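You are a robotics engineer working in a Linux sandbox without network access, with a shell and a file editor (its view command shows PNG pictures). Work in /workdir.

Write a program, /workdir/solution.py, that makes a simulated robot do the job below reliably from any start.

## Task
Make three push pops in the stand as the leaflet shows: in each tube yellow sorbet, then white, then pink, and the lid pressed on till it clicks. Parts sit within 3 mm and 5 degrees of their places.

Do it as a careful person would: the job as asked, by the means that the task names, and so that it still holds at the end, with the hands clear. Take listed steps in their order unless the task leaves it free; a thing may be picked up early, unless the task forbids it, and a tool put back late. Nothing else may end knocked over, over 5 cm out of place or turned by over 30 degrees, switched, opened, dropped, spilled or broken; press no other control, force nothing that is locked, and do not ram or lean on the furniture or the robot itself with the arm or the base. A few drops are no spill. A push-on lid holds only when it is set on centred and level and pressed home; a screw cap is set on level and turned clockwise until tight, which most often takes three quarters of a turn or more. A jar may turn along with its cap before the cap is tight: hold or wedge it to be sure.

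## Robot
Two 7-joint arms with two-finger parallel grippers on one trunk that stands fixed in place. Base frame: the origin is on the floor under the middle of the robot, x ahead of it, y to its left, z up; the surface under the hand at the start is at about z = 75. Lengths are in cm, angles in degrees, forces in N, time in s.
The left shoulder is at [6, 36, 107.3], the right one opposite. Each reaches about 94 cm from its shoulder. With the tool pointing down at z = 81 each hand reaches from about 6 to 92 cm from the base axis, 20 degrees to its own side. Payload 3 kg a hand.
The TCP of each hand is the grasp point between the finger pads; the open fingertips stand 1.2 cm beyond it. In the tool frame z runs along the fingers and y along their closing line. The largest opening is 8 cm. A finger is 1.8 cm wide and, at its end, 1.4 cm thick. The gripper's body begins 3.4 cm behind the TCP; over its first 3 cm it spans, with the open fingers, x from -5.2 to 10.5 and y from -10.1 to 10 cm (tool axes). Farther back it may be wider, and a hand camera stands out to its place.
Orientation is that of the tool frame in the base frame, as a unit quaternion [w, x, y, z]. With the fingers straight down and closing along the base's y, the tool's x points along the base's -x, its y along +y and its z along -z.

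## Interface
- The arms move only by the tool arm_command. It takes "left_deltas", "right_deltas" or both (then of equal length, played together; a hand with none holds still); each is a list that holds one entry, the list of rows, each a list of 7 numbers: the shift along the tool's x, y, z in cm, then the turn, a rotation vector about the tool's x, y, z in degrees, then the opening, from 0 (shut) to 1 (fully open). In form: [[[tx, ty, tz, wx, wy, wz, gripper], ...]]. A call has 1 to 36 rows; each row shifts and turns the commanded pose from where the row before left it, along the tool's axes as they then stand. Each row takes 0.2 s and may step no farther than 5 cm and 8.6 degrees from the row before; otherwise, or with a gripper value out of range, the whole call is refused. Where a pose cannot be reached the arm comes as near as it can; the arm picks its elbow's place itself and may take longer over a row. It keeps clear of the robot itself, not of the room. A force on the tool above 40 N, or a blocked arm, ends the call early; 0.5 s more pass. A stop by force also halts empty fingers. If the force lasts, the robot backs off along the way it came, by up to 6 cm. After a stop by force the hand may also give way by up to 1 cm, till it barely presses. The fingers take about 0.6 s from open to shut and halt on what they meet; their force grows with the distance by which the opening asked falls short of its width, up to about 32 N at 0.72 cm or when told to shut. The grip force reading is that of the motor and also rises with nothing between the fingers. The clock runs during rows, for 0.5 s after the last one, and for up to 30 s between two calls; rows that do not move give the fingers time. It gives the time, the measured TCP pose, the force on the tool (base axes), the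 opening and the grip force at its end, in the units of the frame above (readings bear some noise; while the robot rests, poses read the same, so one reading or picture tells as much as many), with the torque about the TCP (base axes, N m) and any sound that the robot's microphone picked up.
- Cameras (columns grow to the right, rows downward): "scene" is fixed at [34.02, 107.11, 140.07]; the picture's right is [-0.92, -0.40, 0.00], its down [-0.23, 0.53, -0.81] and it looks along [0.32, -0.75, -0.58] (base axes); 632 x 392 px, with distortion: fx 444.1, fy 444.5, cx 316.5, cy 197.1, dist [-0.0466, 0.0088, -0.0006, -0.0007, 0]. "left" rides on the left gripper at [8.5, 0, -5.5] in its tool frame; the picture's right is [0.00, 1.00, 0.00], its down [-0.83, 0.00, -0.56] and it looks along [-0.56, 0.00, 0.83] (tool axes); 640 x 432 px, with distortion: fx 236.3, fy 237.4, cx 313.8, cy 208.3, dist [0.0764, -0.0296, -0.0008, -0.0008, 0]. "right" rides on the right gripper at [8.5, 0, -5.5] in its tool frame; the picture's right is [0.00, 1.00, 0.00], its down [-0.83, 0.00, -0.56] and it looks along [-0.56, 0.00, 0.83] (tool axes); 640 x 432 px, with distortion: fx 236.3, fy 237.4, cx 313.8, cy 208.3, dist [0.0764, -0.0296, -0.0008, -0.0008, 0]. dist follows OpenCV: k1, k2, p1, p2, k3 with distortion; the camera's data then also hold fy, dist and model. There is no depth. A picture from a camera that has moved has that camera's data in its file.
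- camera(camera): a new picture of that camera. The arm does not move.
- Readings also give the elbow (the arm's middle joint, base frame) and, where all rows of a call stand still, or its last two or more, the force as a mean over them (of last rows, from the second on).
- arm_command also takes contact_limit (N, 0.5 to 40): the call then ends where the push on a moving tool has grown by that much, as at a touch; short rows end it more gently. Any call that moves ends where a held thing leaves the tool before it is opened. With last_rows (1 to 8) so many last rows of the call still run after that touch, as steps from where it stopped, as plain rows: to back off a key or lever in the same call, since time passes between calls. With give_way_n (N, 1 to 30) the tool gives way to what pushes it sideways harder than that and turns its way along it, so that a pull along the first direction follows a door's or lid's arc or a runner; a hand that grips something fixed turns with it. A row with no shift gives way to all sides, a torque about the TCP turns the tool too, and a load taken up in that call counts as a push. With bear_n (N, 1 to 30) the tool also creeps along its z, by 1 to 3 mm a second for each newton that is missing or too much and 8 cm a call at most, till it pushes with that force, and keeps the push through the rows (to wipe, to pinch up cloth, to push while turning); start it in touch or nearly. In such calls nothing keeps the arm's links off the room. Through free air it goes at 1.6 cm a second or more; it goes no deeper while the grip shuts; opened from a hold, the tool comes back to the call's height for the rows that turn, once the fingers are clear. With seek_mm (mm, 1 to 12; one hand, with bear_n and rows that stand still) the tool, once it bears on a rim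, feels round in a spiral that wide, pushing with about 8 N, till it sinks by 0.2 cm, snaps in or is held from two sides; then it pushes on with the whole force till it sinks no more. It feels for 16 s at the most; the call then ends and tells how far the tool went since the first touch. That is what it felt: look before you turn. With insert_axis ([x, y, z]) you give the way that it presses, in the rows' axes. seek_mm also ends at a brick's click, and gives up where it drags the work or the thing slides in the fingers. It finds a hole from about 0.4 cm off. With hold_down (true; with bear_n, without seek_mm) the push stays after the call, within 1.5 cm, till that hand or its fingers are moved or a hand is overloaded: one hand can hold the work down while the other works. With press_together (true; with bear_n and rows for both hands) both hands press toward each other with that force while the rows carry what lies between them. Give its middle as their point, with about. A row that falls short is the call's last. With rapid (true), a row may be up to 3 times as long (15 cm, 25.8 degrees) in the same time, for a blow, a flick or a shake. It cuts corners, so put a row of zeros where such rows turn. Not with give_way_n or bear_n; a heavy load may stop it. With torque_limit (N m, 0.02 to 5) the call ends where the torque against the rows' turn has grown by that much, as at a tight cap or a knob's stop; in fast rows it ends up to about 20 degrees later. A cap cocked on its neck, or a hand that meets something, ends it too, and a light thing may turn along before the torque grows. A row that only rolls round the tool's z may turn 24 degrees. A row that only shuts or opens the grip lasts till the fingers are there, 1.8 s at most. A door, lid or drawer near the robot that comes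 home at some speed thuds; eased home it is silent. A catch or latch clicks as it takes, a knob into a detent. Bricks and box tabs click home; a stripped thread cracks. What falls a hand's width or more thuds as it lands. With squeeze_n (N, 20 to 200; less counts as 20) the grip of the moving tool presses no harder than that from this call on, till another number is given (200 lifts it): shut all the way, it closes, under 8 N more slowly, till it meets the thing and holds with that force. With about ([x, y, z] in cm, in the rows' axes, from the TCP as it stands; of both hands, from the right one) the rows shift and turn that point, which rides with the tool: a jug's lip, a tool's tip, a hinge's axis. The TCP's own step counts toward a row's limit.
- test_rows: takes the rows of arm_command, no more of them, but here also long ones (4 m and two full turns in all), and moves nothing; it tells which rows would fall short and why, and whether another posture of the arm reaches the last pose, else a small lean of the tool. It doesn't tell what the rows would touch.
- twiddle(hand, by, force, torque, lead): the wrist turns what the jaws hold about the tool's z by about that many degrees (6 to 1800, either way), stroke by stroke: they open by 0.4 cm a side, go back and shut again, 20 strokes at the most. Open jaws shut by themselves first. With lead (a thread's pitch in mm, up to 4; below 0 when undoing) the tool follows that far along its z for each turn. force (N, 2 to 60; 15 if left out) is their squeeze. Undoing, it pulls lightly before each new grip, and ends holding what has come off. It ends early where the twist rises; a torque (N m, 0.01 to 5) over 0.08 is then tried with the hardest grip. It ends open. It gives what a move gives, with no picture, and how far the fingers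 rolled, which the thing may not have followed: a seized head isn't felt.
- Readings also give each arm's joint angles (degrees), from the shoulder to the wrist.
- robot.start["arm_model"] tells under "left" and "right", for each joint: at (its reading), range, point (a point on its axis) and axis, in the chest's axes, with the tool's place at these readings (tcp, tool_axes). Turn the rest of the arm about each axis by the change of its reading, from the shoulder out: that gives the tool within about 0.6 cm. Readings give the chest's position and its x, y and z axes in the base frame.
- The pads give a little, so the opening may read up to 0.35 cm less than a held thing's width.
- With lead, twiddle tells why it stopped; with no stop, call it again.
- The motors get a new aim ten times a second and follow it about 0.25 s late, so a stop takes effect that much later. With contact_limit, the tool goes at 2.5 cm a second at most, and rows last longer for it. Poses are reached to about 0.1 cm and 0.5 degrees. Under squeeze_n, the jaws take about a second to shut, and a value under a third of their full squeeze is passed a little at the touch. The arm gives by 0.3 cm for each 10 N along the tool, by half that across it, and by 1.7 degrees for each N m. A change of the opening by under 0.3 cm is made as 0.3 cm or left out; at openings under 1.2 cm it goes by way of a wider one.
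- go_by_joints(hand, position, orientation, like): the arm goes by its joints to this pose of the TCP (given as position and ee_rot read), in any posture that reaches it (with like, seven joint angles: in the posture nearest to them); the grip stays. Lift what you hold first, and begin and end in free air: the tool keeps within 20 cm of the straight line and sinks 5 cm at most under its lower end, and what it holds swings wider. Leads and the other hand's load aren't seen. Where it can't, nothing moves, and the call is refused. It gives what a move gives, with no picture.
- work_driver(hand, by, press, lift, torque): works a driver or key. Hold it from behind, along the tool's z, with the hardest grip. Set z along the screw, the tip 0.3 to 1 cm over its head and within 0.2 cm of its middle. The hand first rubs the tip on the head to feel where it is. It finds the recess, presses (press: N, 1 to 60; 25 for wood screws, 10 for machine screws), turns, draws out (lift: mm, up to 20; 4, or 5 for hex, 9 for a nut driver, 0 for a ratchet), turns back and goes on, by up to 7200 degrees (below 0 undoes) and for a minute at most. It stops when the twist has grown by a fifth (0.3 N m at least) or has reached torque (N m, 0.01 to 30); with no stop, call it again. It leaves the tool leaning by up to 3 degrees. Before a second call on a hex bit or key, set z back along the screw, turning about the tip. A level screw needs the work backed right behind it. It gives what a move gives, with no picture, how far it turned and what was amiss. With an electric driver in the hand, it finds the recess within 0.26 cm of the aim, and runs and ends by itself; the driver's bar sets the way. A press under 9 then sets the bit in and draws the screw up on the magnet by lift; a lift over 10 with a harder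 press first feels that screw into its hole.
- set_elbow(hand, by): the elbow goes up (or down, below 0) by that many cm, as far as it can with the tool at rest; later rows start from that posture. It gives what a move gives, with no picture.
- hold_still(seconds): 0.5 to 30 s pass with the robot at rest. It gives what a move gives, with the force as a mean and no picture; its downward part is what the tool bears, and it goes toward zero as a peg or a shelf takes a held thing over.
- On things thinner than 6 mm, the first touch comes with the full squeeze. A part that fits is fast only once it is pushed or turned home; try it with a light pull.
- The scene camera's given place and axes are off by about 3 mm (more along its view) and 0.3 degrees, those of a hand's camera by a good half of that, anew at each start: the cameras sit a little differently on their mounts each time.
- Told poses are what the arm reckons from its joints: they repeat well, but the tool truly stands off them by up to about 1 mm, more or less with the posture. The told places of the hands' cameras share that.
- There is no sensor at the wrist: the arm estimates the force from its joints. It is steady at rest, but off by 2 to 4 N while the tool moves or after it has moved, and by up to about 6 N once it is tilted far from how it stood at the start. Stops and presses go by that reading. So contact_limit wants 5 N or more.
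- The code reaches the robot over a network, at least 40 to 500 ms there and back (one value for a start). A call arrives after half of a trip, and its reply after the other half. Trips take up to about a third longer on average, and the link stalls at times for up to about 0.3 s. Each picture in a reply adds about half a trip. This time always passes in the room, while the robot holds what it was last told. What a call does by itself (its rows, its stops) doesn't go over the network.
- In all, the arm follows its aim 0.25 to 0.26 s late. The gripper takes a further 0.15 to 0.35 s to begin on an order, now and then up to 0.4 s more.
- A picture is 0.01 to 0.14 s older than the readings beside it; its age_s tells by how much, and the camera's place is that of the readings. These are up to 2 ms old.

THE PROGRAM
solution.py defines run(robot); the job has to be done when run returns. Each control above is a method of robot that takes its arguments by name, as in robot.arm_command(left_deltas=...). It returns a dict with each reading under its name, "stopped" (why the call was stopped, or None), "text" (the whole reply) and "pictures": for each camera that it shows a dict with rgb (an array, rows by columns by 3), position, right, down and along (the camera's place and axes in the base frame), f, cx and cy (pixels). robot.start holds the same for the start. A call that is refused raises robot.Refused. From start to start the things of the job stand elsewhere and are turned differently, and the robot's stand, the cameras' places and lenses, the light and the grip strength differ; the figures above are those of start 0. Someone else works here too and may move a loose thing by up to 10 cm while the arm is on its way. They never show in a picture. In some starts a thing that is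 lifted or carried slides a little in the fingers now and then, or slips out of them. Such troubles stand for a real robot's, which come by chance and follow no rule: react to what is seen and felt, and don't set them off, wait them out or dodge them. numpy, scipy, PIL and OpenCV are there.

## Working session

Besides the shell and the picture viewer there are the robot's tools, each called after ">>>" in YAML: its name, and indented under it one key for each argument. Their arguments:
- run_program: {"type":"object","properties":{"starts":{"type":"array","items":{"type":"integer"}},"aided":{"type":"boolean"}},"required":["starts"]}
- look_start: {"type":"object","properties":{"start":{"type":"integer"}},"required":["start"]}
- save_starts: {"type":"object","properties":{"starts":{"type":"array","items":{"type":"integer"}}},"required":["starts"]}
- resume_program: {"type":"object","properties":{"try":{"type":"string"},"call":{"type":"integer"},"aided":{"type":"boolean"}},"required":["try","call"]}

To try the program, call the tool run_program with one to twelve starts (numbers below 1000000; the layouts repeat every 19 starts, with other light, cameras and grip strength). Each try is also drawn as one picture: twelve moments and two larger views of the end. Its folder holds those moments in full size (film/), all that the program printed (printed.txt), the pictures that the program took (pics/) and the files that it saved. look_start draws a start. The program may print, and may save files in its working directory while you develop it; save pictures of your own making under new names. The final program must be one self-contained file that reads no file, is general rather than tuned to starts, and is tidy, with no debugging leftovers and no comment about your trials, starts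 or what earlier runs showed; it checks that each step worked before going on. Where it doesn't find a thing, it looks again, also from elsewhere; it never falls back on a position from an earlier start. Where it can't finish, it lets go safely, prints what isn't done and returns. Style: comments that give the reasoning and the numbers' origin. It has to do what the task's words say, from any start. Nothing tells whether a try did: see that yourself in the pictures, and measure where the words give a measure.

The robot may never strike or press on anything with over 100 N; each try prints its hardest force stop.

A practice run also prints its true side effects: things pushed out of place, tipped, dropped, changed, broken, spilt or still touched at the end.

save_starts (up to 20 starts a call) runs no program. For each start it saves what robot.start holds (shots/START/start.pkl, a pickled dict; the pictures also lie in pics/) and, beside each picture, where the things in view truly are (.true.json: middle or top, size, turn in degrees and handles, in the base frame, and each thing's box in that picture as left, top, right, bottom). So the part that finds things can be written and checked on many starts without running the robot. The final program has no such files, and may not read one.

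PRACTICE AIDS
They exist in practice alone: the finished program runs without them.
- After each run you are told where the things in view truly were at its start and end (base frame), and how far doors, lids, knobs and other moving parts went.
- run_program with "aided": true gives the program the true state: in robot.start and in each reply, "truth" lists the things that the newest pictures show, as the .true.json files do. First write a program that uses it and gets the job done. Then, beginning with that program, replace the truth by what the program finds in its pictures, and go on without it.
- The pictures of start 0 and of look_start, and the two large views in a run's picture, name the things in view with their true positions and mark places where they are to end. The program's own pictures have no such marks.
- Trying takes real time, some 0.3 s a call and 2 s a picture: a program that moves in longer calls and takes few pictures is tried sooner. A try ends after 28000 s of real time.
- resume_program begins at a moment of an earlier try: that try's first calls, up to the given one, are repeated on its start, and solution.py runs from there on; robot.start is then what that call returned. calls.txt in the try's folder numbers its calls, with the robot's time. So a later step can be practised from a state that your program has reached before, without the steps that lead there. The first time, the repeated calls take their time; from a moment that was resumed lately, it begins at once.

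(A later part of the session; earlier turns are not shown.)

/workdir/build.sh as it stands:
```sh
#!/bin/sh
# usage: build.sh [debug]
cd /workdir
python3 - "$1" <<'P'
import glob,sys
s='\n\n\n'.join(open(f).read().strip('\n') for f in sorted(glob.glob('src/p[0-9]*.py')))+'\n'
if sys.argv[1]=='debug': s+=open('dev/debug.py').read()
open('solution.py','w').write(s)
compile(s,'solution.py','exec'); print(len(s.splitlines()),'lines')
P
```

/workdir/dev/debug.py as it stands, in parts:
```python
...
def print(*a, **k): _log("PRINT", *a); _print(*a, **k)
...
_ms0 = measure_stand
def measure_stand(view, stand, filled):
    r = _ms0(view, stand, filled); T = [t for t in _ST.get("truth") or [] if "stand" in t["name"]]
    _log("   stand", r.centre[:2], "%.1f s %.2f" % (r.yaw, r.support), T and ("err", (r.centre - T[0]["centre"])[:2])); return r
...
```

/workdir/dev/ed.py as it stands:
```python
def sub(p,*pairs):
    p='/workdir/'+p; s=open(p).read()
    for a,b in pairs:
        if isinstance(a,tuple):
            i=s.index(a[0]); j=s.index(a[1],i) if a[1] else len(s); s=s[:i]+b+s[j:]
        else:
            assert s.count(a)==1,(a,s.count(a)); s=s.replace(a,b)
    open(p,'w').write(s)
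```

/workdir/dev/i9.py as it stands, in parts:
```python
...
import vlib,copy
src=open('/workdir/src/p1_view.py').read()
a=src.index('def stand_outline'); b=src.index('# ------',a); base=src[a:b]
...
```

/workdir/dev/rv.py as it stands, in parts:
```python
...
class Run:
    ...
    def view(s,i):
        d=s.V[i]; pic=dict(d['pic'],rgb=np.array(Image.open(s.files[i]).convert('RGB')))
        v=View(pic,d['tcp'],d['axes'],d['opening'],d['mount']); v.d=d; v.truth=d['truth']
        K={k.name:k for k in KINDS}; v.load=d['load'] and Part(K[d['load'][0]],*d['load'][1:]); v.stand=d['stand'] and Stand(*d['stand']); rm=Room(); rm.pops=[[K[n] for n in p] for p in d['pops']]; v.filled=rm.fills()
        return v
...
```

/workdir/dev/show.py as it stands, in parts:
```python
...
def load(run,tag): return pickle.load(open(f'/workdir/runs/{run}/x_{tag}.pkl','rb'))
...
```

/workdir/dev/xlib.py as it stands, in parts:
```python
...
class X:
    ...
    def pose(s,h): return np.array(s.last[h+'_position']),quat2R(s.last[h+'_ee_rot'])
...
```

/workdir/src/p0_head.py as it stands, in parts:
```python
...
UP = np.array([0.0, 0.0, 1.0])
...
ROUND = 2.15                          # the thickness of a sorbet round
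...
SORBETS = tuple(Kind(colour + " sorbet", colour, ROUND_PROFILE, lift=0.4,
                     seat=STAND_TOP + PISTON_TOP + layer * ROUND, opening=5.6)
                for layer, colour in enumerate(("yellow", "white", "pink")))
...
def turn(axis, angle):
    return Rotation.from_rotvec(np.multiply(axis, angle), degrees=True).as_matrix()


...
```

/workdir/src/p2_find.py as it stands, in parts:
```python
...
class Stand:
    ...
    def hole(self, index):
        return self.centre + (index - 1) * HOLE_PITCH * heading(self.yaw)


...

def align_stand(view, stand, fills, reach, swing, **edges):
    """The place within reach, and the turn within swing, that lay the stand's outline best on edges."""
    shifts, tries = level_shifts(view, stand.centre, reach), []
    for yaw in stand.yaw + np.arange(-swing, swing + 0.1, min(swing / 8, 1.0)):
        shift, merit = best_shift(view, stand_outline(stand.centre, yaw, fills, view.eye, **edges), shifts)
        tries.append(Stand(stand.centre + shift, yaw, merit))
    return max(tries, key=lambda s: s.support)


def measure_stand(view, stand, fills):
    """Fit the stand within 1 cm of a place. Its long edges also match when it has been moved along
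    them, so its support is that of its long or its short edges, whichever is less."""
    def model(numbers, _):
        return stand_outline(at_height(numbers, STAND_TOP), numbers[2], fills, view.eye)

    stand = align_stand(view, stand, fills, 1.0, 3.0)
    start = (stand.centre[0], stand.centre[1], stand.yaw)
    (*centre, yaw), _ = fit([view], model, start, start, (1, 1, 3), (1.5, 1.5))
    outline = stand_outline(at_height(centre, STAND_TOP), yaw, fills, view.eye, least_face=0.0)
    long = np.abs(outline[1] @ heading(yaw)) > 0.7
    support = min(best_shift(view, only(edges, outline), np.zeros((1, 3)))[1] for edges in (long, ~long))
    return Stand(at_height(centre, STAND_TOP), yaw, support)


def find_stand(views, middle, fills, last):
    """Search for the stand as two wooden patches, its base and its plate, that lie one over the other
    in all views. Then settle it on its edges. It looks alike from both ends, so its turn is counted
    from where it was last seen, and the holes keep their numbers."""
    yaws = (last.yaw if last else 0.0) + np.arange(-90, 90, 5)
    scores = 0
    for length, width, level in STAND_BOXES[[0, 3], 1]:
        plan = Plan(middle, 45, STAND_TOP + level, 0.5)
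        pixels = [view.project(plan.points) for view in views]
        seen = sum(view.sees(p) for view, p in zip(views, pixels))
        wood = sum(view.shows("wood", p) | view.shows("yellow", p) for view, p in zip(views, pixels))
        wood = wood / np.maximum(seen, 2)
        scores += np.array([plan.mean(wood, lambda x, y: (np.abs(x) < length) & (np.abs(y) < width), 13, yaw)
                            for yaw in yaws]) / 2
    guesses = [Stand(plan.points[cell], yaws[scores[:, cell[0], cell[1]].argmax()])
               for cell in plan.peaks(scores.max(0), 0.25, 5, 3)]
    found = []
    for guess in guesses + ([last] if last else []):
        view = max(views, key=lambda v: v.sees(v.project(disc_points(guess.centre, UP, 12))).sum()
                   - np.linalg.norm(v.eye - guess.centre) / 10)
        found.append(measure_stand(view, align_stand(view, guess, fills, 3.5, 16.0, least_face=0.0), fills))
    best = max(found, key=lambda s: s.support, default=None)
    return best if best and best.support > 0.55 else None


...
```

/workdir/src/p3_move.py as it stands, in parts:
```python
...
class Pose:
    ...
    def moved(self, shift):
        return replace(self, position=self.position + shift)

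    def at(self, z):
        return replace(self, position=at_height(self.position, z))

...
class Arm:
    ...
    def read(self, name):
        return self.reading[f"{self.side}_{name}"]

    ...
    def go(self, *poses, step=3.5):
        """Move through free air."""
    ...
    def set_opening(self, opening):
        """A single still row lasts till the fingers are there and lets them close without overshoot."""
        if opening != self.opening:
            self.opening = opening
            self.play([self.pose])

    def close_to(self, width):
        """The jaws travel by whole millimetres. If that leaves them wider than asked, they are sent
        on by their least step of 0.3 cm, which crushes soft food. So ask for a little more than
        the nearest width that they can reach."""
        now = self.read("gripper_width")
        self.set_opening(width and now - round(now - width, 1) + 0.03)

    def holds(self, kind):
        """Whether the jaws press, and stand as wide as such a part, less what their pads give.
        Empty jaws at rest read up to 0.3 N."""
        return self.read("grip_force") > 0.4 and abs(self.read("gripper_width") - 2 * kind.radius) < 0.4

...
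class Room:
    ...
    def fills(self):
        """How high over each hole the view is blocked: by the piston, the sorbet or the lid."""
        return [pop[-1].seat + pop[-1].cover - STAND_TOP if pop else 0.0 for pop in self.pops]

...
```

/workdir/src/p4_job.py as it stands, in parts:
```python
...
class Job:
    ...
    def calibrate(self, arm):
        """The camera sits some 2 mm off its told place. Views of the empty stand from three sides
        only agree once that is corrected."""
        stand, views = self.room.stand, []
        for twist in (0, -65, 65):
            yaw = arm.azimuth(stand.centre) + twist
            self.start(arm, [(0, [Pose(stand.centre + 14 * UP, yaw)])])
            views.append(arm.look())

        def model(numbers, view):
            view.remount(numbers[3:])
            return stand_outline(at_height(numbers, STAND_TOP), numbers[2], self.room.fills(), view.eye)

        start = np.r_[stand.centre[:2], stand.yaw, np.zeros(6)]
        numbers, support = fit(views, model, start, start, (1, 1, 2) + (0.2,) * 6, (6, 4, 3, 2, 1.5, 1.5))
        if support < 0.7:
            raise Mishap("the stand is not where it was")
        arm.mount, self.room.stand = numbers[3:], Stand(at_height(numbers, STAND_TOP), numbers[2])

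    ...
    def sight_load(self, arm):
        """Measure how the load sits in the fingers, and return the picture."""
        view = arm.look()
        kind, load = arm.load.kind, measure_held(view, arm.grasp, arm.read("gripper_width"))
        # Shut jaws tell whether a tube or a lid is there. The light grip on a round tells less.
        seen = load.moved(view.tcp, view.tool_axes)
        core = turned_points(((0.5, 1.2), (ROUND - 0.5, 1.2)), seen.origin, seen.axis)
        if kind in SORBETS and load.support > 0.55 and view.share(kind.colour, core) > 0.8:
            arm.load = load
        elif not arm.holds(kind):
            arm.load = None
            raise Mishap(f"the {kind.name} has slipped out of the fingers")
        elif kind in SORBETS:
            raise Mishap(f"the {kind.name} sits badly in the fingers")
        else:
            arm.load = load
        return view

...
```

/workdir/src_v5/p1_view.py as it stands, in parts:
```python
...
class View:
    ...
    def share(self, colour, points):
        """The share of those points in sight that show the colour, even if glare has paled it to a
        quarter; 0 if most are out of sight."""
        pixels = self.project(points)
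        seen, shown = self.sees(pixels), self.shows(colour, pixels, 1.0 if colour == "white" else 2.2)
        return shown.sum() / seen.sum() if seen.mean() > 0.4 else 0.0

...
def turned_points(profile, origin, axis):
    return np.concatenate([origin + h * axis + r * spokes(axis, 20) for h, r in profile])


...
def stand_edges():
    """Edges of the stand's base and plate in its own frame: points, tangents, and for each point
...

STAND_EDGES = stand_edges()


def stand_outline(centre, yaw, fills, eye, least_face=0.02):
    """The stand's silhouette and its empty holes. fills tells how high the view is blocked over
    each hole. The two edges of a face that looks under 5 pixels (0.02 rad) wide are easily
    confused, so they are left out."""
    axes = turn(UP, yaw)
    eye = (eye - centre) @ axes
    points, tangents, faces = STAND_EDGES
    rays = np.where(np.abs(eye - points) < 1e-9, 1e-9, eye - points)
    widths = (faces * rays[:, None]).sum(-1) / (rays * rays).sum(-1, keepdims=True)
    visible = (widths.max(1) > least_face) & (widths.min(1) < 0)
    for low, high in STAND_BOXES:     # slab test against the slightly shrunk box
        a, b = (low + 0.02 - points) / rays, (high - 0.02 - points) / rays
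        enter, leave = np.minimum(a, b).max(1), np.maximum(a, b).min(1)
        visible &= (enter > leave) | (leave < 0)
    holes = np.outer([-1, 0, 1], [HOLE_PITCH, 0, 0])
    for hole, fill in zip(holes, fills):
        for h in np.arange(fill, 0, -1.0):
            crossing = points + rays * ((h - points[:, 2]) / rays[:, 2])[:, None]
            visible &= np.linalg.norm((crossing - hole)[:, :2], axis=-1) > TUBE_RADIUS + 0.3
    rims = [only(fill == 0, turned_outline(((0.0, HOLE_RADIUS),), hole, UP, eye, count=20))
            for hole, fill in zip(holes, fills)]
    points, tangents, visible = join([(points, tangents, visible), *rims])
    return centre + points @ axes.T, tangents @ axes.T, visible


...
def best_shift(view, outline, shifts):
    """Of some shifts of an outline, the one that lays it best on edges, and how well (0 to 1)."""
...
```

```bash
cd /workdir/dev; python3 - <<'P'
from ed import sub
sub('src/p1_view.py',
(('STAND_EDGES = stand_edges()','    axes = turn(UP, yaw)\n    eye = (eye - centre)'),
'''STAND_EDGES = stand_edges()
# From afar, the two edges of a face that looks under 5 pixels wide are easily confused, and they are
# better left out. Close up, the tubes hide so much that every edge is needed.
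NARROW_FACE = 0.02                    # radians


def stand_outline(centre, yaw, fills, eye, least_face=0.0):
    """The stand's silhouette and its empty holes. fills tells how high the view is blocked over
    each hole."""
'''))
sub('src/p2_find.py',
('def align_stand(view, stand, fills, reach, swing, **edges):','def align_stand(view, stand, fills, reach, swing, least_face=0.0):'),
('''        shift, merit = best_shift(view, stand_outline(stand.centre, yaw, fills, view.eye, **edges), shifts)
''','''        shift, merit = best_shift(view, stand_outline(stand.centre, yaw, fills, view.eye, least_face), shifts)
'''),
('def measure_stand(view, stand, fills):','def measure_stand(view, stand, fills, least_face=0.0):'),
('''numbers[2], fills, view.eye)

    stand = align_stand(view, stand, fills, 1.0, 3.0)''','''numbers[2], fills, view.eye, least_face)

    stand = align_stand(view, stand, fills, 1.0, 3.0, least_face)'''),
('yaw, fills, view.eye, least_face=0.0)\n    long','yaw, fills, view.eye)\n    long'),
('align_stand(view, guess, fills, 3.5, 16.0, least_face=0.0), fills))','align_stand(view, guess, fills, 3.5, 16.0), fills, NARROW_FACE))'))
sub('src/p4_job.py',
('''        stand, views = self.room.stand, []
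''','''        stand, fills, views = self.room.stand, self.room.fills(), []
'''),
('numbers[2], self.room.fills(), view.eye)','numbers[2], fills, view.eye, NARROW_FACE)'))
sub('dev/debug.py',('def measure_stand(view, stand, filled):\n    r = _ms0(view, stand, filled)','def measure_stand(view, stand, *a):\n    r = _ms0(view, stand, *a)'))
P
grep -n "least_face\|NARROW" ../src/*.py | cut -c1-150; cd ..; for k in white yellow pink lid tube; do echo -n "$k: "; cat runs/02[57]_*/log.txt runs/03[67]_*/log.txt | grep "held $k" | sed 's/.* s \([0-9.]*\).*/\1/' | sort -n | head -14 | tr '\n' ' '; echo; done; grep -H "held white" runs/02[57]_*/log.txt runs/03[67]_*/log.txt | grep " s 0\.[0-5]" | cut -c6-170
```

```text
../src/p1_view.py:192:NARROW_FACE = 0.02                    # radians
../src/p1_view.py:195:def stand_outline(centre, yaw, fills, eye, least_face=0.0):
../src/p1_view.py:203:    visible = (widths.max(1) > least_face) & (widths.min(1) < 0)
../src/p2_find.py:135:def align_stand(view, stand, fills, reach, swing, least_face=0.0):
../src/p2_find.py:139:        shift, merit = best_shift(view, stand_outline(stand.centre, yaw, fills, view.eye, least_face), shifts)
../src/p2_find.py:144:def measure_stand(view, stand, fills, least_face=0.0):
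../src/p2_find.py:148:        return stand_outline(at_height(numbers, STAND_TOP), numbers[2], fills, view.eye, least_face)
../src/p2_find.py:150:    stand = align_stand(view, stand, fills, 1.0, 3.0, least_face)
../src/p2_find.py:179:        found.append(measure_stand(view, align_stand(view, guess, fills, 3.5, 16.0), fills, NARROW_FACE))
../src/p4_job.py:134:            return stand_outline(at_height(numbers, STAND_TOP), numbers[2], fills, view.eye, NARROW_FACE)
white: 0.07 0.42 0.43 0.48 0.50 0.51 0.53 0.57 0.58 0.58 0.58 0.59 0.60 0.60 
yellow: 0.30 0.32 0.36 0.76 0.79 0.79 0.79 0.80 0.80 0.80 0.80 0.80 0.80 0.81 
pink: 0.24 0.30 0.68 0.71 0.73 0.73 0.76 0.77 0.77 0.77 0.77 0.77 0.78 0.78 
lid: 0.28 0.72 0.73 0.76 0.76 0.77 0.78 0.78 0.79 0.80 0.82 0.83 0.83 0.83 
tube: 0.41 0.41 0.43 0.43 0.44 0.45 0.45 0.46 0.47 0.47 0.47 0.49 0.49 0.49 
025_start50/log.txt: 512.0    held white sorbet [ 0.03 -0.01  2.17] ax -0.0 d [ 0.01 -0.01  0.  ] s 0.58 err [0.06 0.04 0.02] tilt 0
025_start51/log.txt: 335.1    held white sorbet [-0.03  0.    2.13] ax -0.2 d [-0.03  0.   -0.02] s 0.53 err [-0.01  0.07  0.05] tilt 0
027_start71/log.txt: 633.8    held white sorbet [0.   0.03 2.14] ax 0.1 d [0.   0.03 0.  ] s 0.57 err [0.08 0.02 0.03] tilt 0
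027_start71/log.txt: 730.5    held white sorbet [-0.01  0.06  2.19] ax 0.2 d [ 0.01  0.06 -0.  ] s 0.58 err [ 0.06 -0.04 -0.02] tilt 0
027_start78/log.txt: 342.7    held white sorbet [ 0.02 -0.03  2.18] ax 0.1 d [ 0.02 -0.03 -0.  ] s 0.50 err [0.02 0.07 0.05] tilt 0
027_start78/log.txt: 345.4    held white sorbet [0.01 0.01 2.18] ax 0.1 d [0.01 0.01 0.  ] s 0.42 err [0.   0.03 0.  ] tilt 0
027_start80/log.txt: 493.4    held white sorbet [ 0.02 -0.    2.14] ax 0.1 d [-0.06 -0.   -0.  ] s 0.07 err [-0.08 -0.21 13.95] tilt 0
036_start105/log.txt: 358.9    held white sorbet [-0.12 -0.03  0.46] ax -34.7 d [-0.09 -0.03 -1.71] s 0.48 
037_start116/log.txt: 362.5    held white sorbet [-0.02 -0.02  2.16] ax -0.4 d [-0.02 -0.02  0.01] s 0.51 
037_start116/log.txt: 365.4    held white sorbet [ 0.03 -0.03  2.16] ax -0.2 d [ 0.04 -0.03  0.01] s 0.43 
037_start117/log.txt: 438.8    held white sorbet [-0.02  0.04  2.21] ax -0.2 d [-0.01  0.04 -0.  ] s 0.59 
037_start118/log.txt: 368.5    held white sorbet [-0.04  0.03  2.09] ax -0.3 d [-0.04  0.03 -0.02] s 0.58 
```

```bash
cd /workdir/dev; python3 - <<'P'
from ed import sub
sub('src/p4_job.py',
(('        # Shut jaws tell whether a tube','            arm.load = load\n        elif not'),
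'''        # Shut jaws tell whether a tube or a lid is there. The light grip on a round tells less, so a
        # round has to be seen. A faint outline, as of white on grey, will do if the rest is as before.
        as_before = arm.holds(kind) and np.linalg.norm(load.origin - arm.load.origin) < 0.2
        seen = load.moved(view.tcp, view.tool_axes)
        core = view.share(kind.colour, turned_points(((0.5, 1.2), (ROUND - 0.5, 1.2)), seen.origin, seen.axis))
        if kind in SORBETS and load.support > (0.35 if as_before else 0.55) and core > 0.8:
'''))
P
cd ..; sed -n '/def sight_load/,/return view/p' src/p4_job.py; grep -H "play.*held thing" runs/0{1,2,3}*/log.txt | grep -v "^runs/026" | sed 's/ F \[.*\] w/ w/; s/log.txt://; s/(left hand): the held thing left the tool;//' | cut -c6-150
```

```text
    def sight_load(self, arm):
        """Measure how the load sits in the fingers, and return the picture."""
        view = arm.look()
        kind, load = arm.load.kind, measure_held(view, arm.grasp, arm.read("gripper_width"))
        # Shut jaws tell whether a tube or a lid is there. The light grip on a round tells less, so a
        # round has to be seen. A faint outline, as of white on grey, will do if the rest is as before.
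        as_before = arm.holds(kind) and np.linalg.norm(load.origin - arm.load.origin) < 0.2
        seen = load.moved(view.tcp, view.tool_axes)
        core = view.share(kind.colour, turned_points(((0.5, 1.2), (ROUND - 0.5, 1.2)), seen.origin, seen.axis))
        if kind in SORBETS and load.support > (0.35 if as_before else 0.55) and core > 0.8:
            arm.load = load
        elif not arm.holds(kind):
            arm.load = None
            raise Mishap(f"the {kind.name} has slipped out of the fingers")
        elif kind in SORBETS:
            raise Mishap(f"the {kind.name} sits badly in the fingers")
        else:
            arm.load = load
        return view
021_start2/ 378.9   play go<start<come_over 11 [58.12, 22.81, 91.84] w 4.1 1.9 stopped in row 8   
021_start8/ 437.2   play set_opening<close_on<take 1 [61.55, 2.54, 77.76] w 4.06 24.1 stopped in row 1   
021_start8/ 463.4   play set_opening<close_on<take 1 [58.32, -3.76, 77.53] w 4.06 24.4 stopped in row 1   
025_start52/ 476.0   play set_opening<close_to<close_on 1 [63.48, -6.99, 77.58] w 3.67 15.8 stopped in row 1   
025_start53/ 347.2   play set_opening<close_to<close_on 1 [53.34, -12.62, 77.41] w 3.74 19.4 stopped in row 1   
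025_start53/ 478.5   play set_opening<close_to<close_on 1 [63.64, 4.34, 77.53] w 3.7 16.6 stopped in row 1   
025_start53/ 582.7   play go<start<come_over 9 [58.59, 32.83, 97.03] w 0.0 20.8 stopped in row 7   thud
025_start56/ 279.6   play go<take<fetch 5 [51.56, 2.26, 84.52] w 4.0 0.0 stopped in row 5   
025_start56/ 633.7   play go<start<come_over 17 [64.83, 8.72, 88.44] w 4.03 1.7 stopped in row 6   
027_start67/ 489.7   play set_opening<close_to<close_on 1 [80.13, 8.18, 77.73] w 4.03 1.5 stopped in row 1   
027_start70/ 531.1   play set_opening<close_to<close_on 1 [62.87, 9.96, 77.53] w 4.08 1.8 stopped in row 1   
027_start70/ 568.7   play set_opening<close_to<close_on 1 [63.03, 3.04, 77.56] w 3.92 5.8 stopped in row 1   
027_start80/ 491.6   play go<take<fetch 5 [68.21, 1.29, 84.56] w 4.06 0.1 stopped in row 5   
036_start101/ 525.9   play go<start<come_over 17 [75.38, 8.22, 96.95] w 4.08 1.5 stopped in row 9   
036_start101/ 617.4   play go<start<survey 10 [64.1, 43.19, 105.95] w 3.94 0.0 stopped in row 10  thud
036_start105/ 357.3   play go<take<fetch 5 [70.94, 4.85, 84.62] w 4.05 0.1 stopped in row 5   
036_start107/ 384.1   play go<take<fetch 5 [54.22, -11.95, 84.52] w 3.96 0.0 stopped in row 5   
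036_start107/ 453.4   play go<take<fetch 5 [54.29, -11.58, 82.52] w 3.96 0.1 stopped in row 4   
036_start107/ 665.6   play go<take<fetch 5 [66.57, 3.51, 83.6] w 3.96 0.0 stopped in row 5   
036_start108/ 565.1   play set_opening<close_to<close_on 1 [62.99, 3.01, 77.59] w 4.06 1.5 stopped in row 1   
036_start109/ 284.5   play set_opening<close_to<close_on 1 [47.74, 4.93, 77.53] w 3.64 22.7 stopped in row 1   
037_start111/ 594.1   play go<take<fetch 5 [74.18, -9.91, 79.01] w 4.07 1.5 stopped in row 1   
```

```bash
cd /workdir; grep -n " 284.5 " -B3 -A12 runs/036_start109/log.txt | cut -c1-230; echo; grep -H "close_to" runs/02[57]_*/log.txt runs/03[67]_*/log.txt | awk '{for(i=1;i<=NF;i++) if($i=="w" && $(i+1)>3.2 && $(i+1)<4.3 && $(i+2)>5.5) print $1,$2,$(i+1),$(i+2),$(i+3)}' | cut -c6-; grep -h "close_to" runs/02[57]_*/log.txt runs/03[67]_*/log.txt | awk '{for(i=1;i<=NF;i++) if($i=="w" && $(i+1)>3.2 && $(i+1)<4.3) n++} END{print n}'
```

```text
122- 279.8 LOOK 34 sight<take<fetch [47.65  4.94 80.  ] yaw -30 lean -0 off [-0.02  0.01 -0.03] j 39 24 -2 133 3 23 4
123- 279.8    sight yellow sorbet [47.7   4.93 75.39] d [0.03 0.   0.01] s 0.93 
124- 283.1   play feel<take<fetch 5 [47.74, 4.92, 77.52] F [1.8, 1.5, -0.6] w 5.48 0.0  
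125: 284.5   play set_opening<close_to<close_on 1 [47.74, 4.93, 77.53] F [1.7, 1.5, -0.5] w 3.64 22.7 stopped in row 1 (left hand): the held thing left the tool;  
126- 285.6   play set_opening<close_on<take 1 [47.74, 4.92, 77.53] F [1.7, 1.4, -0.5] w 5.6 0.2  
127- 286.9   play set_opening<close_to<close_on 1 [47.74, 4.92, 77.53] F [1.7, 1.4, -0.4] w 3.94 1.2  
128- 288.6 LOOK 35 sight_load<take<fetch [47.72  4.96 84.54] yaw -30 lean 0 off [ 0.02  0.03 -0.  ] j 40 18 -3 134 2 29 5
129- 288.6    held yellow sorbet [0.04 0.03 2.14] ax -0.1 d [-0.    0.03 -0.  ] s 0.96 
130- 293.6 LOOK 36 sight_load<sight_stand<come_over [45.58 29.02 95.88] yaw -65 lean -0 off [-0.01 -0.16  0.04] j 23 -15 -13 153 -5 42 -51
131- 293.6    held yellow sorbet [0.06 0.02 2.13] ax -0.1 d [ 0.01  0.02 -0.  ] s 0.93 
132- 293.6    stand [52.37 32.31] 24.7 s 0.78 []
133- 297.2 LOOK 37 sight_load<sight_stand<come_to_mouth [45.52 29.24 93.08] yaw -65 lean -0 off [-0.05  0.13  0.15] j 23 -11 -14 155 -5 36 -52
134- 297.2    held yellow sorbet [0.04 0.02 2.15] ax -0.0 d [-0.    0.02  0.01] s 0.90 
135- 297.2    stand [52.39 32.28] 24.8 s 0.81 []
136- 299.7   play go<come_to_mouth<put_round 1 [45.6, 29.08, 92.63] F [1.1, 1.1, -0.9] w 3.94 0.9  
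137- 301.2   play feel<put_round<put 4 [45.61, 29.03, 91.44] F [1.4, -0.4, 1.3] w 3.94 1.3  

025_start52/log.txt: 476.0 3.67 15.8 stopped
025_start53/log.txt: 347.2 3.74 19.4 stopped
025_start53/log.txt: 478.5 3.7 16.6 stopped
025_start56/log.txt: 451.7 4.14 8.2 
025_start56/log.txt: 521.4 4.14 9.0 
027_start67/log.txt: 356.2 4.14 5.8 
027_start68/log.txt: 649.8 4.16 6.1 
027_start70/log.txt: 302.3 3.96 6.0 
027_start70/log.txt: 415.8 4.12 6.7 
027_start70/log.txt: 491.0 4.12 16.5 
027_start70/log.txt: 568.7 3.92 5.8 stopped
027_start79/log.txt: 395.8 4.15 6.8 
027_start79/log.txt: 428.4 4.14 7.8 
036_start101/log.txt: 421.1 4.15 9.7 
036_start101/log.txt: 488.9 4.15 5.9 
036_start103/log.txt: 409.9 4.14 7.4 
036_start105/log.txt: 446.9 4.14 6.8 
036_start106/log.txt: 345.8 4.13 7.3 
036_start106/log.txt: 401.1 4.13 6.1 
036_start108/log.txt: 500.2 4.13 6.9 
036_start109/log.txt: 284.5 3.64 22.7 stopped
037_start113/log.txt: 465.6 4.14 5.7 
037_start115/log.txt: 382.2 4.16 5.8 
037_start117/log.txt: 366.8 4.16 6.8 
366
```

```bash
cd /workdir; cat > dev/m9.py <<'P'
import glob,re,collections,numpy as np
R=[]
for f in sorted(glob.glob('/workdir/runs/02[57]_*/log.txt')+glob.glob('/workdir/runs/03[6-9]_*/log.txt')+glob.glob('/workdir/runs/04*/log.txt')):
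    kind=None; prev=None
    for l in open(f):
        if '=== ADD' in l: kind=l.split()[3]; first=True
        m=re.search(r'^\s*([\d.]+)\s+play (\S+) .* w ([\d.]+) ([\d.]+) ?(.*)',l)
        if not m: continue
        t,who,w,F,st=float(m[1]),m[2],float(m[3]),float(m[4]),m[5]
        if 'close_to' in who and kind in('yellow','pink'): R.append(dict(f=f.split('/')[-2],t=t,now=prev[1],w=w,F=F,stop='held' in st,dt=t-prev[0],second='close_on<take' in prev[2],kind=kind))
        prev=(t,w,who)
if __name__=='__main__':
    B=collections.defaultdict(list)
    for r in R:
        if not r['second']: B[r['now']].append(r)
    for n in sorted(B): print(n,len(B[n]),'w %.2f-%.2f'%(min(r['w'] for r in B[n]),max(r['w'] for r in B[n])),'F %.1f-%.1f'%(min(r['F'] for r in B[n]),max(r['F'] for r in B[n])),'stops',sum(r['stop'] for r in B[n]))
    for r in R:
        if r['stop'] or r['second'] or r['F']>5: print(r)
P
python3 dev/m9.py
```

```text
5.47 2 w 4.07-4.10 F 2.9-3.3 stops 0
5.48 2 w 3.64-4.05 F 2.8-22.7 stops 1
5.49 6 w 4.04-4.09 F 1.8-3.3 stops 0
5.5 10 w 4.05-4.10 F 1.6-3.0 stops 0
5.51 15 w 4.06-4.10 F 0.6-3.2 stops 0
5.52 2 w 3.96-4.07 F 1.9-6.0 stops 0
5.53 1 w 4.08-4.08 F 1.4-1.4 stops 0
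5.54 7 w 4.10-4.10 F 1.2-2.0 stops 0
5.55 16 w 3.74-4.08 F 2.0-19.4 stops 1
5.56 16 w 3.92-4.08 F 1.8-5.8 stops 1
5.57 13 w 4.03-4.07 F 1.3-3.6 stops 0
5.58 31 w 3.67-4.09 F 1.6-15.8 stops 1
5.59 28 w 4.03-4.11 F 1.5-3.2 stops 0
5.6 6 w 4.03-4.08 F 1.2-2.5 stops 1
5.61 6 w 4.05-4.08 F 1.0-2.3 stops 0
5.62 28 w 3.70-4.11 F 0.5-16.6 stops 2
5.63 11 w 4.06-4.09 F 0.9-2.2 stops 0
5.64 23 w 4.06-4.10 F 0.8-2.5 stops 1
5.65 8 w 4.00-4.03 F 2.2-3.7 stops 0
5.66 5 w 4.02-4.07 F 1.7-4.0 stops 0
5.76 1 w 4.07-4.07 F 3.7-3.7 stops 0
{'f': '025_start50', 't': 589.9, 'now': 5.56, 'w': 3.99, 'F': 2.3, 'stop': False, 'dt': 1.5, 'second': True, 'kind': 'pink'}
{'f': '025_start52', 't': 476.0, 'now': 5.58, 'w': 3.67, 'F': 15.8, 'stop': True, 'dt': 1.1999999999999886, 'second': False, 'kind': 'pink'}
{'f': '025_start52', 't': 478.2, 'now': 5.62, 'w': 3.98, 'F': 1.4, 'stop': False, 'dt': 1.1999999999999886, 'second': True, 'kind': 'pink'}
{'f': '025_start53', 't': 347.2, 'now': 5.55, 'w': 3.74, 'F': 19.4, 'stop': True, 'dt': 1.5, 'second': False, 'kind': 'yellow'}
{'f': '025_start53', 't': 349.8, 'now': 5.62, 'w': 4.0, 'F': 1.1, 'stop': False, 'dt': 1.3000000000000114, 'second': True, 'kind': 'yellow'}
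{'f': '025_start53', 't': 478.5, 'now': 5.62, 'w': 3.7, 'F': 16.6, 'stop': True, 'dt': 1.3999999999999773, 'second': False, 'kind': 'pink'}
{'f': '025_start53', 't': 480.7, 'now': 5.66, 'w': 3.92, 'F': 2.0, 'stop': False, 'dt': 1.3000000000000114, 'second': True, 'kind': 'pink'}
{'f': '025_start56', 't': 558.8, 'now': 5.59, 'w': 4.0, 'F': 3.3, 'stop': False, 'dt': 1.099999999999909, 'second': True, 'kind': 'pink'}
{'f': '027_start67', 't': 489.7, 'now': 5.6, 'w': 4.03, 'F': 1.5, 'stop': True, 'dt': 1.3999999999999773, 'second': False, 'kind': 'pink'}
{'f': '027_start70', 't': 302.3, 'now': 5.52, 'w': 3.96, 'F': 6.0, 'stop': False, 'dt': 1.6999999999999886, 'second': False, 'kind': 'yellow'}
{'f': '027_start70', 't': 531.1, 'now': 5.64, 'w': 4.08, 'F': 1.8, 'stop': True, 'dt': 1.6000000000000227, 'second': False, 'kind': 'pink'}
{'f': '027_start70', 't': 568.7, 'now': 5.56, 'w': 3.92, 'F': 5.8, 'stop': True, 'dt': 1.6000000000000227, 'second': False, 'kind': 'pink'}
{'f': '027_start79', 't': 559.7, 'now': 5.55, 'w': 3.95, 'F': 3.5, 'stop': False, 'dt': 1.1000000000000227, 'second': True, 'kind': 'pink'}
{'f': '036_start100', 't': 569.0, 'now': 5.58, 'w': 4.0, 'F': 3.8, 'stop': False, 'dt': 1.3999999999999773, 'second': True, 'kind': 'pink'}
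{'f': '036_start104', 't': 307.9, 'now': 5.55, 'w': 3.95, 'F': 4.4, 'stop': False, 'dt': 1.1999999999999886, 'second': True, 'kind': 'yellow'}
{'f': '036_start105', 't': 578.9, 'now': 5.58, 'w': 3.96, 'F': 4.4, 'stop': False, 'dt': 1.1999999999999318, 'second': True, 'kind': 'pink'}
{'f': '036_start108', 't': 565.1, 'now': 5.62, 'w': 4.06, 'F': 1.5, 'stop': True, 'dt': 1.3999999999999773, 'second': False, 'kind': 'pink'}
{'f': '036_start109', 't': 284.5, 'now': 5.48, 'w': 3.64, 'F': 22.7, 'stop': True, 'dt': 1.3999999999999773, 'second': False, 'kind': 'yellow'}
{'f': '036_start109', 't': 286.9, 'now': 5.6, 'w': 3.94, 'F': 1.2, 'stop': False, 'dt': 1.2999999999999545, 'second': True, 'kind': 'yellow'}
{'f': '037_start116', 't': 502.4, 'now': 5.57, 'w': 3.98, 'F': 3.3, 'stop': False, 'dt': 1.099999999999966, 'second': True, 'kind': 'pink'}
{'f': '037_start116', 't': 567.6, 'now': 5.59, 'w': 3.98, 'F': 2.4, 'stop': False, 'dt': 1.2000000000000455, 'second': True, 'kind': 'pink'}
```

```bash
cd /workdir/dev; cat > /tmp/exp2.txt <<'E'
arm.go(arm.pose.moved(2 * UP))
    def trial(tag, n, pre=None):
        out = []
        for k in range(n):
            arm.set_opening(5.6)
            if pre: arm.set_opening(pre)
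            t = arm.reading["time"]; now = arm.read("gripper_width"); arm.close_to(3.99)
            out.append((now, arm.opening, arm.read("gripper_width"), arm.read("grip_force"), arm.reading["time"] - t, float(bool(arm.reading["stopped"]))))
        _pk.dump(np.array(out), open(tag + ".pkl", "wb"))
    trial("air", 120); trial("air2", 120, 4.5)
    arm.set_opening(5.6); arm.go(arm.pose.at(77.53), step=0.5)
    trial("round2", 100, 4.5); trial("round", 100)
    arm.set_opening(5.6); arm.go(arm.pose.moved(5 * UP))
E
python3 resume.py 036_start109 34 "$(cat /tmp/exp2.txt)"
```

```text
1710 lines
[['171', '279.8', 's', 'arm_command'], ['172', '281.0', 's', 'hold_still'], ['173', '281.2', 's', 'camera']]
```

>>> resume_program:
  try: "036_start109"
  call: 172
  aided: true

```text
start 109: the program ran to its end; ended at 1663 s after 1104 calls; force stops 0; side effects: none; picture: runs/038_start109/film.png
truly, at the start (base frame, cm): push pop stand middle [52.4, 32.3, 78.9], turned 25.0 degrees; push pop tube middle [55.5, 68.5, 78.0], turned -86.0 degrees; passion fruit sorbet round middle [47.6, 4.9, 76.5], turned -82.0 degrees; coconut sorbet round middle [54.6, 5.9, 76.5], turned -82.0 degrees; raspberry sorbet round middle [61.5, 6.9, 76.5], turned -82.0 degrees; push pop tube middle [56.0, 61.3, 78.0], turned -86.0 degrees; passion fruit sorbet round middle [48.6, -2.0, 76.5], turned -82.0 degrees; coconut sorbet round middle [55.5, -1.0, 76.5], turned -82.0 degrees; raspberry sorbet round middle [62.5, 0.0, 76.5], turned -82.0 degrees; push pop tube middle [56.4, 54.1, 78.0], turned -86.0 degrees; passion fruit sorbet round middle [49.6, -8.9, 76.5], turned -82.0 degrees; coconut sorbet round middle [56.5, -8.0, 76.5], turned -82.0 degrees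; raspberry sorbet round middle [63.5, -7.0, 76.5], turned -82.0 degrees; push pop lid middle [70.2, 45.6, 75.7], turned -91.0 degrees; push pop lid middle [75.7, 34.9, 75.7], turned -132.0 degrees; push pop lid middle [75.2, 24.3, 75.7], turned 120.0 degrees
truly, at the end (base frame, cm): push pop stand middle [52.4, 32.3, 78.9], turned 25.0 degrees; push pop tube middle [59.1, 35.5, 83.1], turned -160.0 degrees; passion fruit sorbet round middle [47.6, 4.9, 76.5], turned -82.0 degrees; coconut sorbet round middle [54.6, 5.9, 76.5], turned -82.0 degrees; raspberry sorbet round middle [61.5, 6.9, 76.5], turned -82.0 degrees; push pop tube middle [52.3, 32.3, 83.1], turned -173.0 degrees; passion fruit sorbet round middle [48.6, -2.0, 76.5], turned -82.0 degrees; coconut sorbet round middle [55.5, -1.0, 76.5], turned -82.0 degrees; raspberry sorbet round middle [62.5, 0.0, 76.5], turned -82.0 degrees; push pop tube middle [45.6, 29.1, 83.1], turned -160.0 degrees; passion fruit sorbet round middle [49.6, -8.9, 76.5], turned -82.0 degrees; coconut sorbet round middle [56.5, -8.0, 76.5], turned -82.0 degrees; raspberry sorbet round middle [63.5, -7.0, 76.5], turned -82.0 degrees; push pop lid middle [70.2, 45.6, 75.7], turned -91.0 degrees; push pop lid middle [75.7, 34.9, 75.7], turned -132.0 degrees; push pop lid middle [75.2, 24.3, 75.7], turned 120.0 degrees
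```

```bash
cd /workdir/runs/038_start109; python3 - <<'P'
import pickle,numpy as np
np.set_printoptions(precision=2,suppress=True,linewidth=200)
for t in('air','air2','round2','round'):
    a=pickle.load(open(t+'.pkl','rb')); d=a[:,2]-a[:,1]
    print(t,'w-ask',np.percentile(d,[0,5,50,95,100]),'F',np.percentile(a[:,3],[0,5,50,95,100]),'dt',np.percentile(a[:,4],[0,5,50,95,100]),'stops',a[:,5].sum())
    for i,r in enumerate(a):
        if d[i]<-0.12 or r[5] or r[3]>6: print('   ',i,r)
P
```

```text
air w-ask [-0.05 -0.05 -0.05 -0.05 -0.03] F [0.  0.  0.1 0.2 0.2] dt [1.   1.1  1.3  1.41 1.7 ] stops 0.0
air2 w-ask [-0.03 -0.03 -0.03 -0.03 -0.03] F [0.  0.  0.1 0.2 0.2] dt [1.  1.1 1.2 1.4 1.7] stops 0.0
round2 w-ask [-0.37 -0.05 -0.05 -0.05 -0.01] F [ 0.   0.   0.1  0.2 22.9] dt [1.1  1.1  1.3  1.31 1.5 ] stops 1.0
    0 [ 4.48  4.01  3.64 22.9   1.5   1.  ]
round w-ask [-0.03 -0.03 -0.03 -0.03 -0.03] F [0.  0.  0.1 0.1 0.2] dt [1.   1.1  1.3  1.31 1.5 ] stops 0.0
```

```bash
cd /workdir/dev; python3 - <<'P'
from m9 import *
import cv2
for r in R:
    tgt=3.89 if r['second'] else 3.99; r['a']=r['now']-round(r['now']-tgt,1); r['gap']=r['w']-r['a']-0.03
S=[r for r in R if r['F']<10 and not(r['second'] and r['F']<2.1)]
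print('gap hist',collections.Counter(round(r['gap'],2) for r in S).most_common())
for k in('yellow','pink'):
  for lo in np.arange(3.935,4.04,0.02):
    F=[r['F'] for r in R if r['kind']==k and not r['second'] and lo<=r['a']<lo+0.02]
    if F: print(k,'a %.3f'%(lo+.01),len(F),np.round(np.percentile(F,[0,25,50,75,100]),1))
for r in R:
    if r['stop'] or r['F']>4: print(r['f'],r['kind'],'a %.2f gap %.2f'%(r['a'],r['gap']),r['F'],[round(q['F'],1) for q in R if q['f']==r['f']],[round(q['a'],2) for q in R if q['f']==r['f']])
P
```

```text
gap hist [(0.05, 58), (0.03, 45), (0.02, 34), (0.04, 24), (0.01, 23), (0.06, 21), (0.07, 17), (0.08, 6), (0.09, 4), (0.1, 3), (0.0, 3), (-0.09, 1), (-0.07, 1), (-0.01, 1)]
yellow a 3.945 9 [ 2.5  2.8  3.3  3.7 19.4]
yellow a 3.965 22 [2.2 2.6 2.8 3.2 4.2]
yellow a 3.985 43 [ 1.8  2.4  2.6  3.  22.7]
yellow a 4.005 27 [0.6 2.  2.1 2.6 3.2]
yellow a 4.025 9 [1.4 1.9 2.  2.4 6. ]
yellow a 4.045 10 [1.4 1.4 1.6 1.8 2.5]
pink a 3.945 15 [2.  2.1 2.4 3.  3.3]
pink a 3.965 15 [1.3 2.2 2.5 3.1 5.8]
pink a 3.985 24 [ 1.5  1.7  2.   2.4 15.8]
pink a 4.005 10 [1.  1.2 1.5 2.  2.3]
pink a 4.025 33 [ 0.5  1.3  1.5  1.8 16.6]
pink a 4.045 20 [0.8 1.3 1.5 1.7 2. ]
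025_start52 pink a 3.98 gap -0.34 15.8 [2.4, 1.9, 2.0, 1.4, 2.0, 15.8, 1.4] [4.0, 3.98, 3.98, 4.02, 3.98, 3.98, 3.92]
025_start53 yellow a 3.95 gap -0.24 19.4 [1.9, 2.0, 19.4, 1.1, 16.6, 2.0, 1.3, 3.0] [4.01, 3.99, 3.95, 3.92, 4.02, 3.86, 4.02, 3.99]
025_start53 pink a 4.02 gap -0.35 16.6 [1.9, 2.0, 19.4, 1.1, 16.6, 2.0, 1.3, 3.0] [4.01, 3.99, 3.95, 3.92, 4.02, 3.86, 4.02, 3.99]
027_start67 pink a 4.00 gap 0.00 1.5 [2.5, 2.0, 2.5, 1.8, 1.5, 2.1] [3.99, 4.04, 4.0, 4.03, 4.0, 4.03]
027_start70 yellow a 4.02 gap -0.09 6.0 [6.0, 3.6, 4.2, 1.8, 5.8, 1.5] [4.02, 3.96, 3.96, 4.04, 3.96, 4.0]
027_start70 yellow a 3.96 gap 0.05 4.2 [6.0, 3.6, 4.2, 1.8, 5.8, 1.5] [4.02, 3.96, 3.96, 4.04, 3.96, 4.0]
027_start70 pink a 4.04 gap 0.01 1.8 [6.0, 3.6, 4.2, 1.8, 5.8, 1.5] [4.02, 3.96, 3.96, 4.04, 3.96, 4.0]
027_start70 pink a 3.96 gap -0.07 5.8 [6.0, 3.6, 4.2, 1.8, 5.8, 1.5] [4.02, 3.96, 3.96, 4.04, 3.96, 4.0]
036_start104 yellow a 3.85 gap 0.07 4.4 [0.6, 4.4, 2.6, 2.5, 1.6, 2.0, 1.4] [4.01, 3.85, 3.99, 4.02, 3.99, 3.95, 4.02]
036_start105 yellow a 3.95 gap 0.07 4.2 [3.2, 3.5, 4.2, 1.4, 2.0, 1.0, 4.4] [3.99, 3.98, 3.95, 4.01, 3.95, 4.01, 3.88]
036_start105 pink a 3.88 gap 0.05 4.4 [3.2, 3.5, 4.2, 1.4, 2.0, 1.0, 4.4] [3.99, 3.98, 3.95, 4.01, 3.95, 4.01, 3.88]
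036_start108 pink a 4.02 gap 0.01 1.5 [2.0, 3.2, 3.9, 1.6, 1.5, 1.2] [4.0, 3.98, 3.98, 4.04, 4.02, 4.04]
036_start109 yellow a 3.98 gap -0.37 22.7 [22.7, 1.2, 1.7, 2.1, 1.5, 1.9, 1.3] [3.98, 3.9, 4.04, 4.0, 4.02, 3.98, 4.04]
```

```bash
cd /workdir; cat build.sh; wc -l src/*.py; awk 'length>110 {print FILENAME": "FNR": "length}' src/*.py; grep -n "SOFT_GRIPS" -r src
```

```text
#!/bin/sh
# usage: build.sh [debug]
cd /workdir
python3 - "$1" <<'P'
import glob,sys
s='\n\n\n'.join(open(f).read().strip('\n') for f in sorted(glob.glob('src/p[0-9]*.py')))+'\n'
if sys.argv[1]=='debug': s+=open('dev/debug.py').read()
open('solution.py','w').write(s)
compile(s,'solution.py','exec'); print(len(s.splitlines()),'lines')
P
  179 src/p0_head.py
  272 src/p1_view.py
  342 src/p2_find.py
  324 src/p3_move.py
  500 src/p4_job.py
 1617 total
src/p4_job.py: 158: 111
src/p4_job.py:10:SOFT_GRIPS = 3.99, 3.89
src/p4_job.py:214:        for width in SOFT_GRIPS if kind in SORBETS else [0.0]:
```

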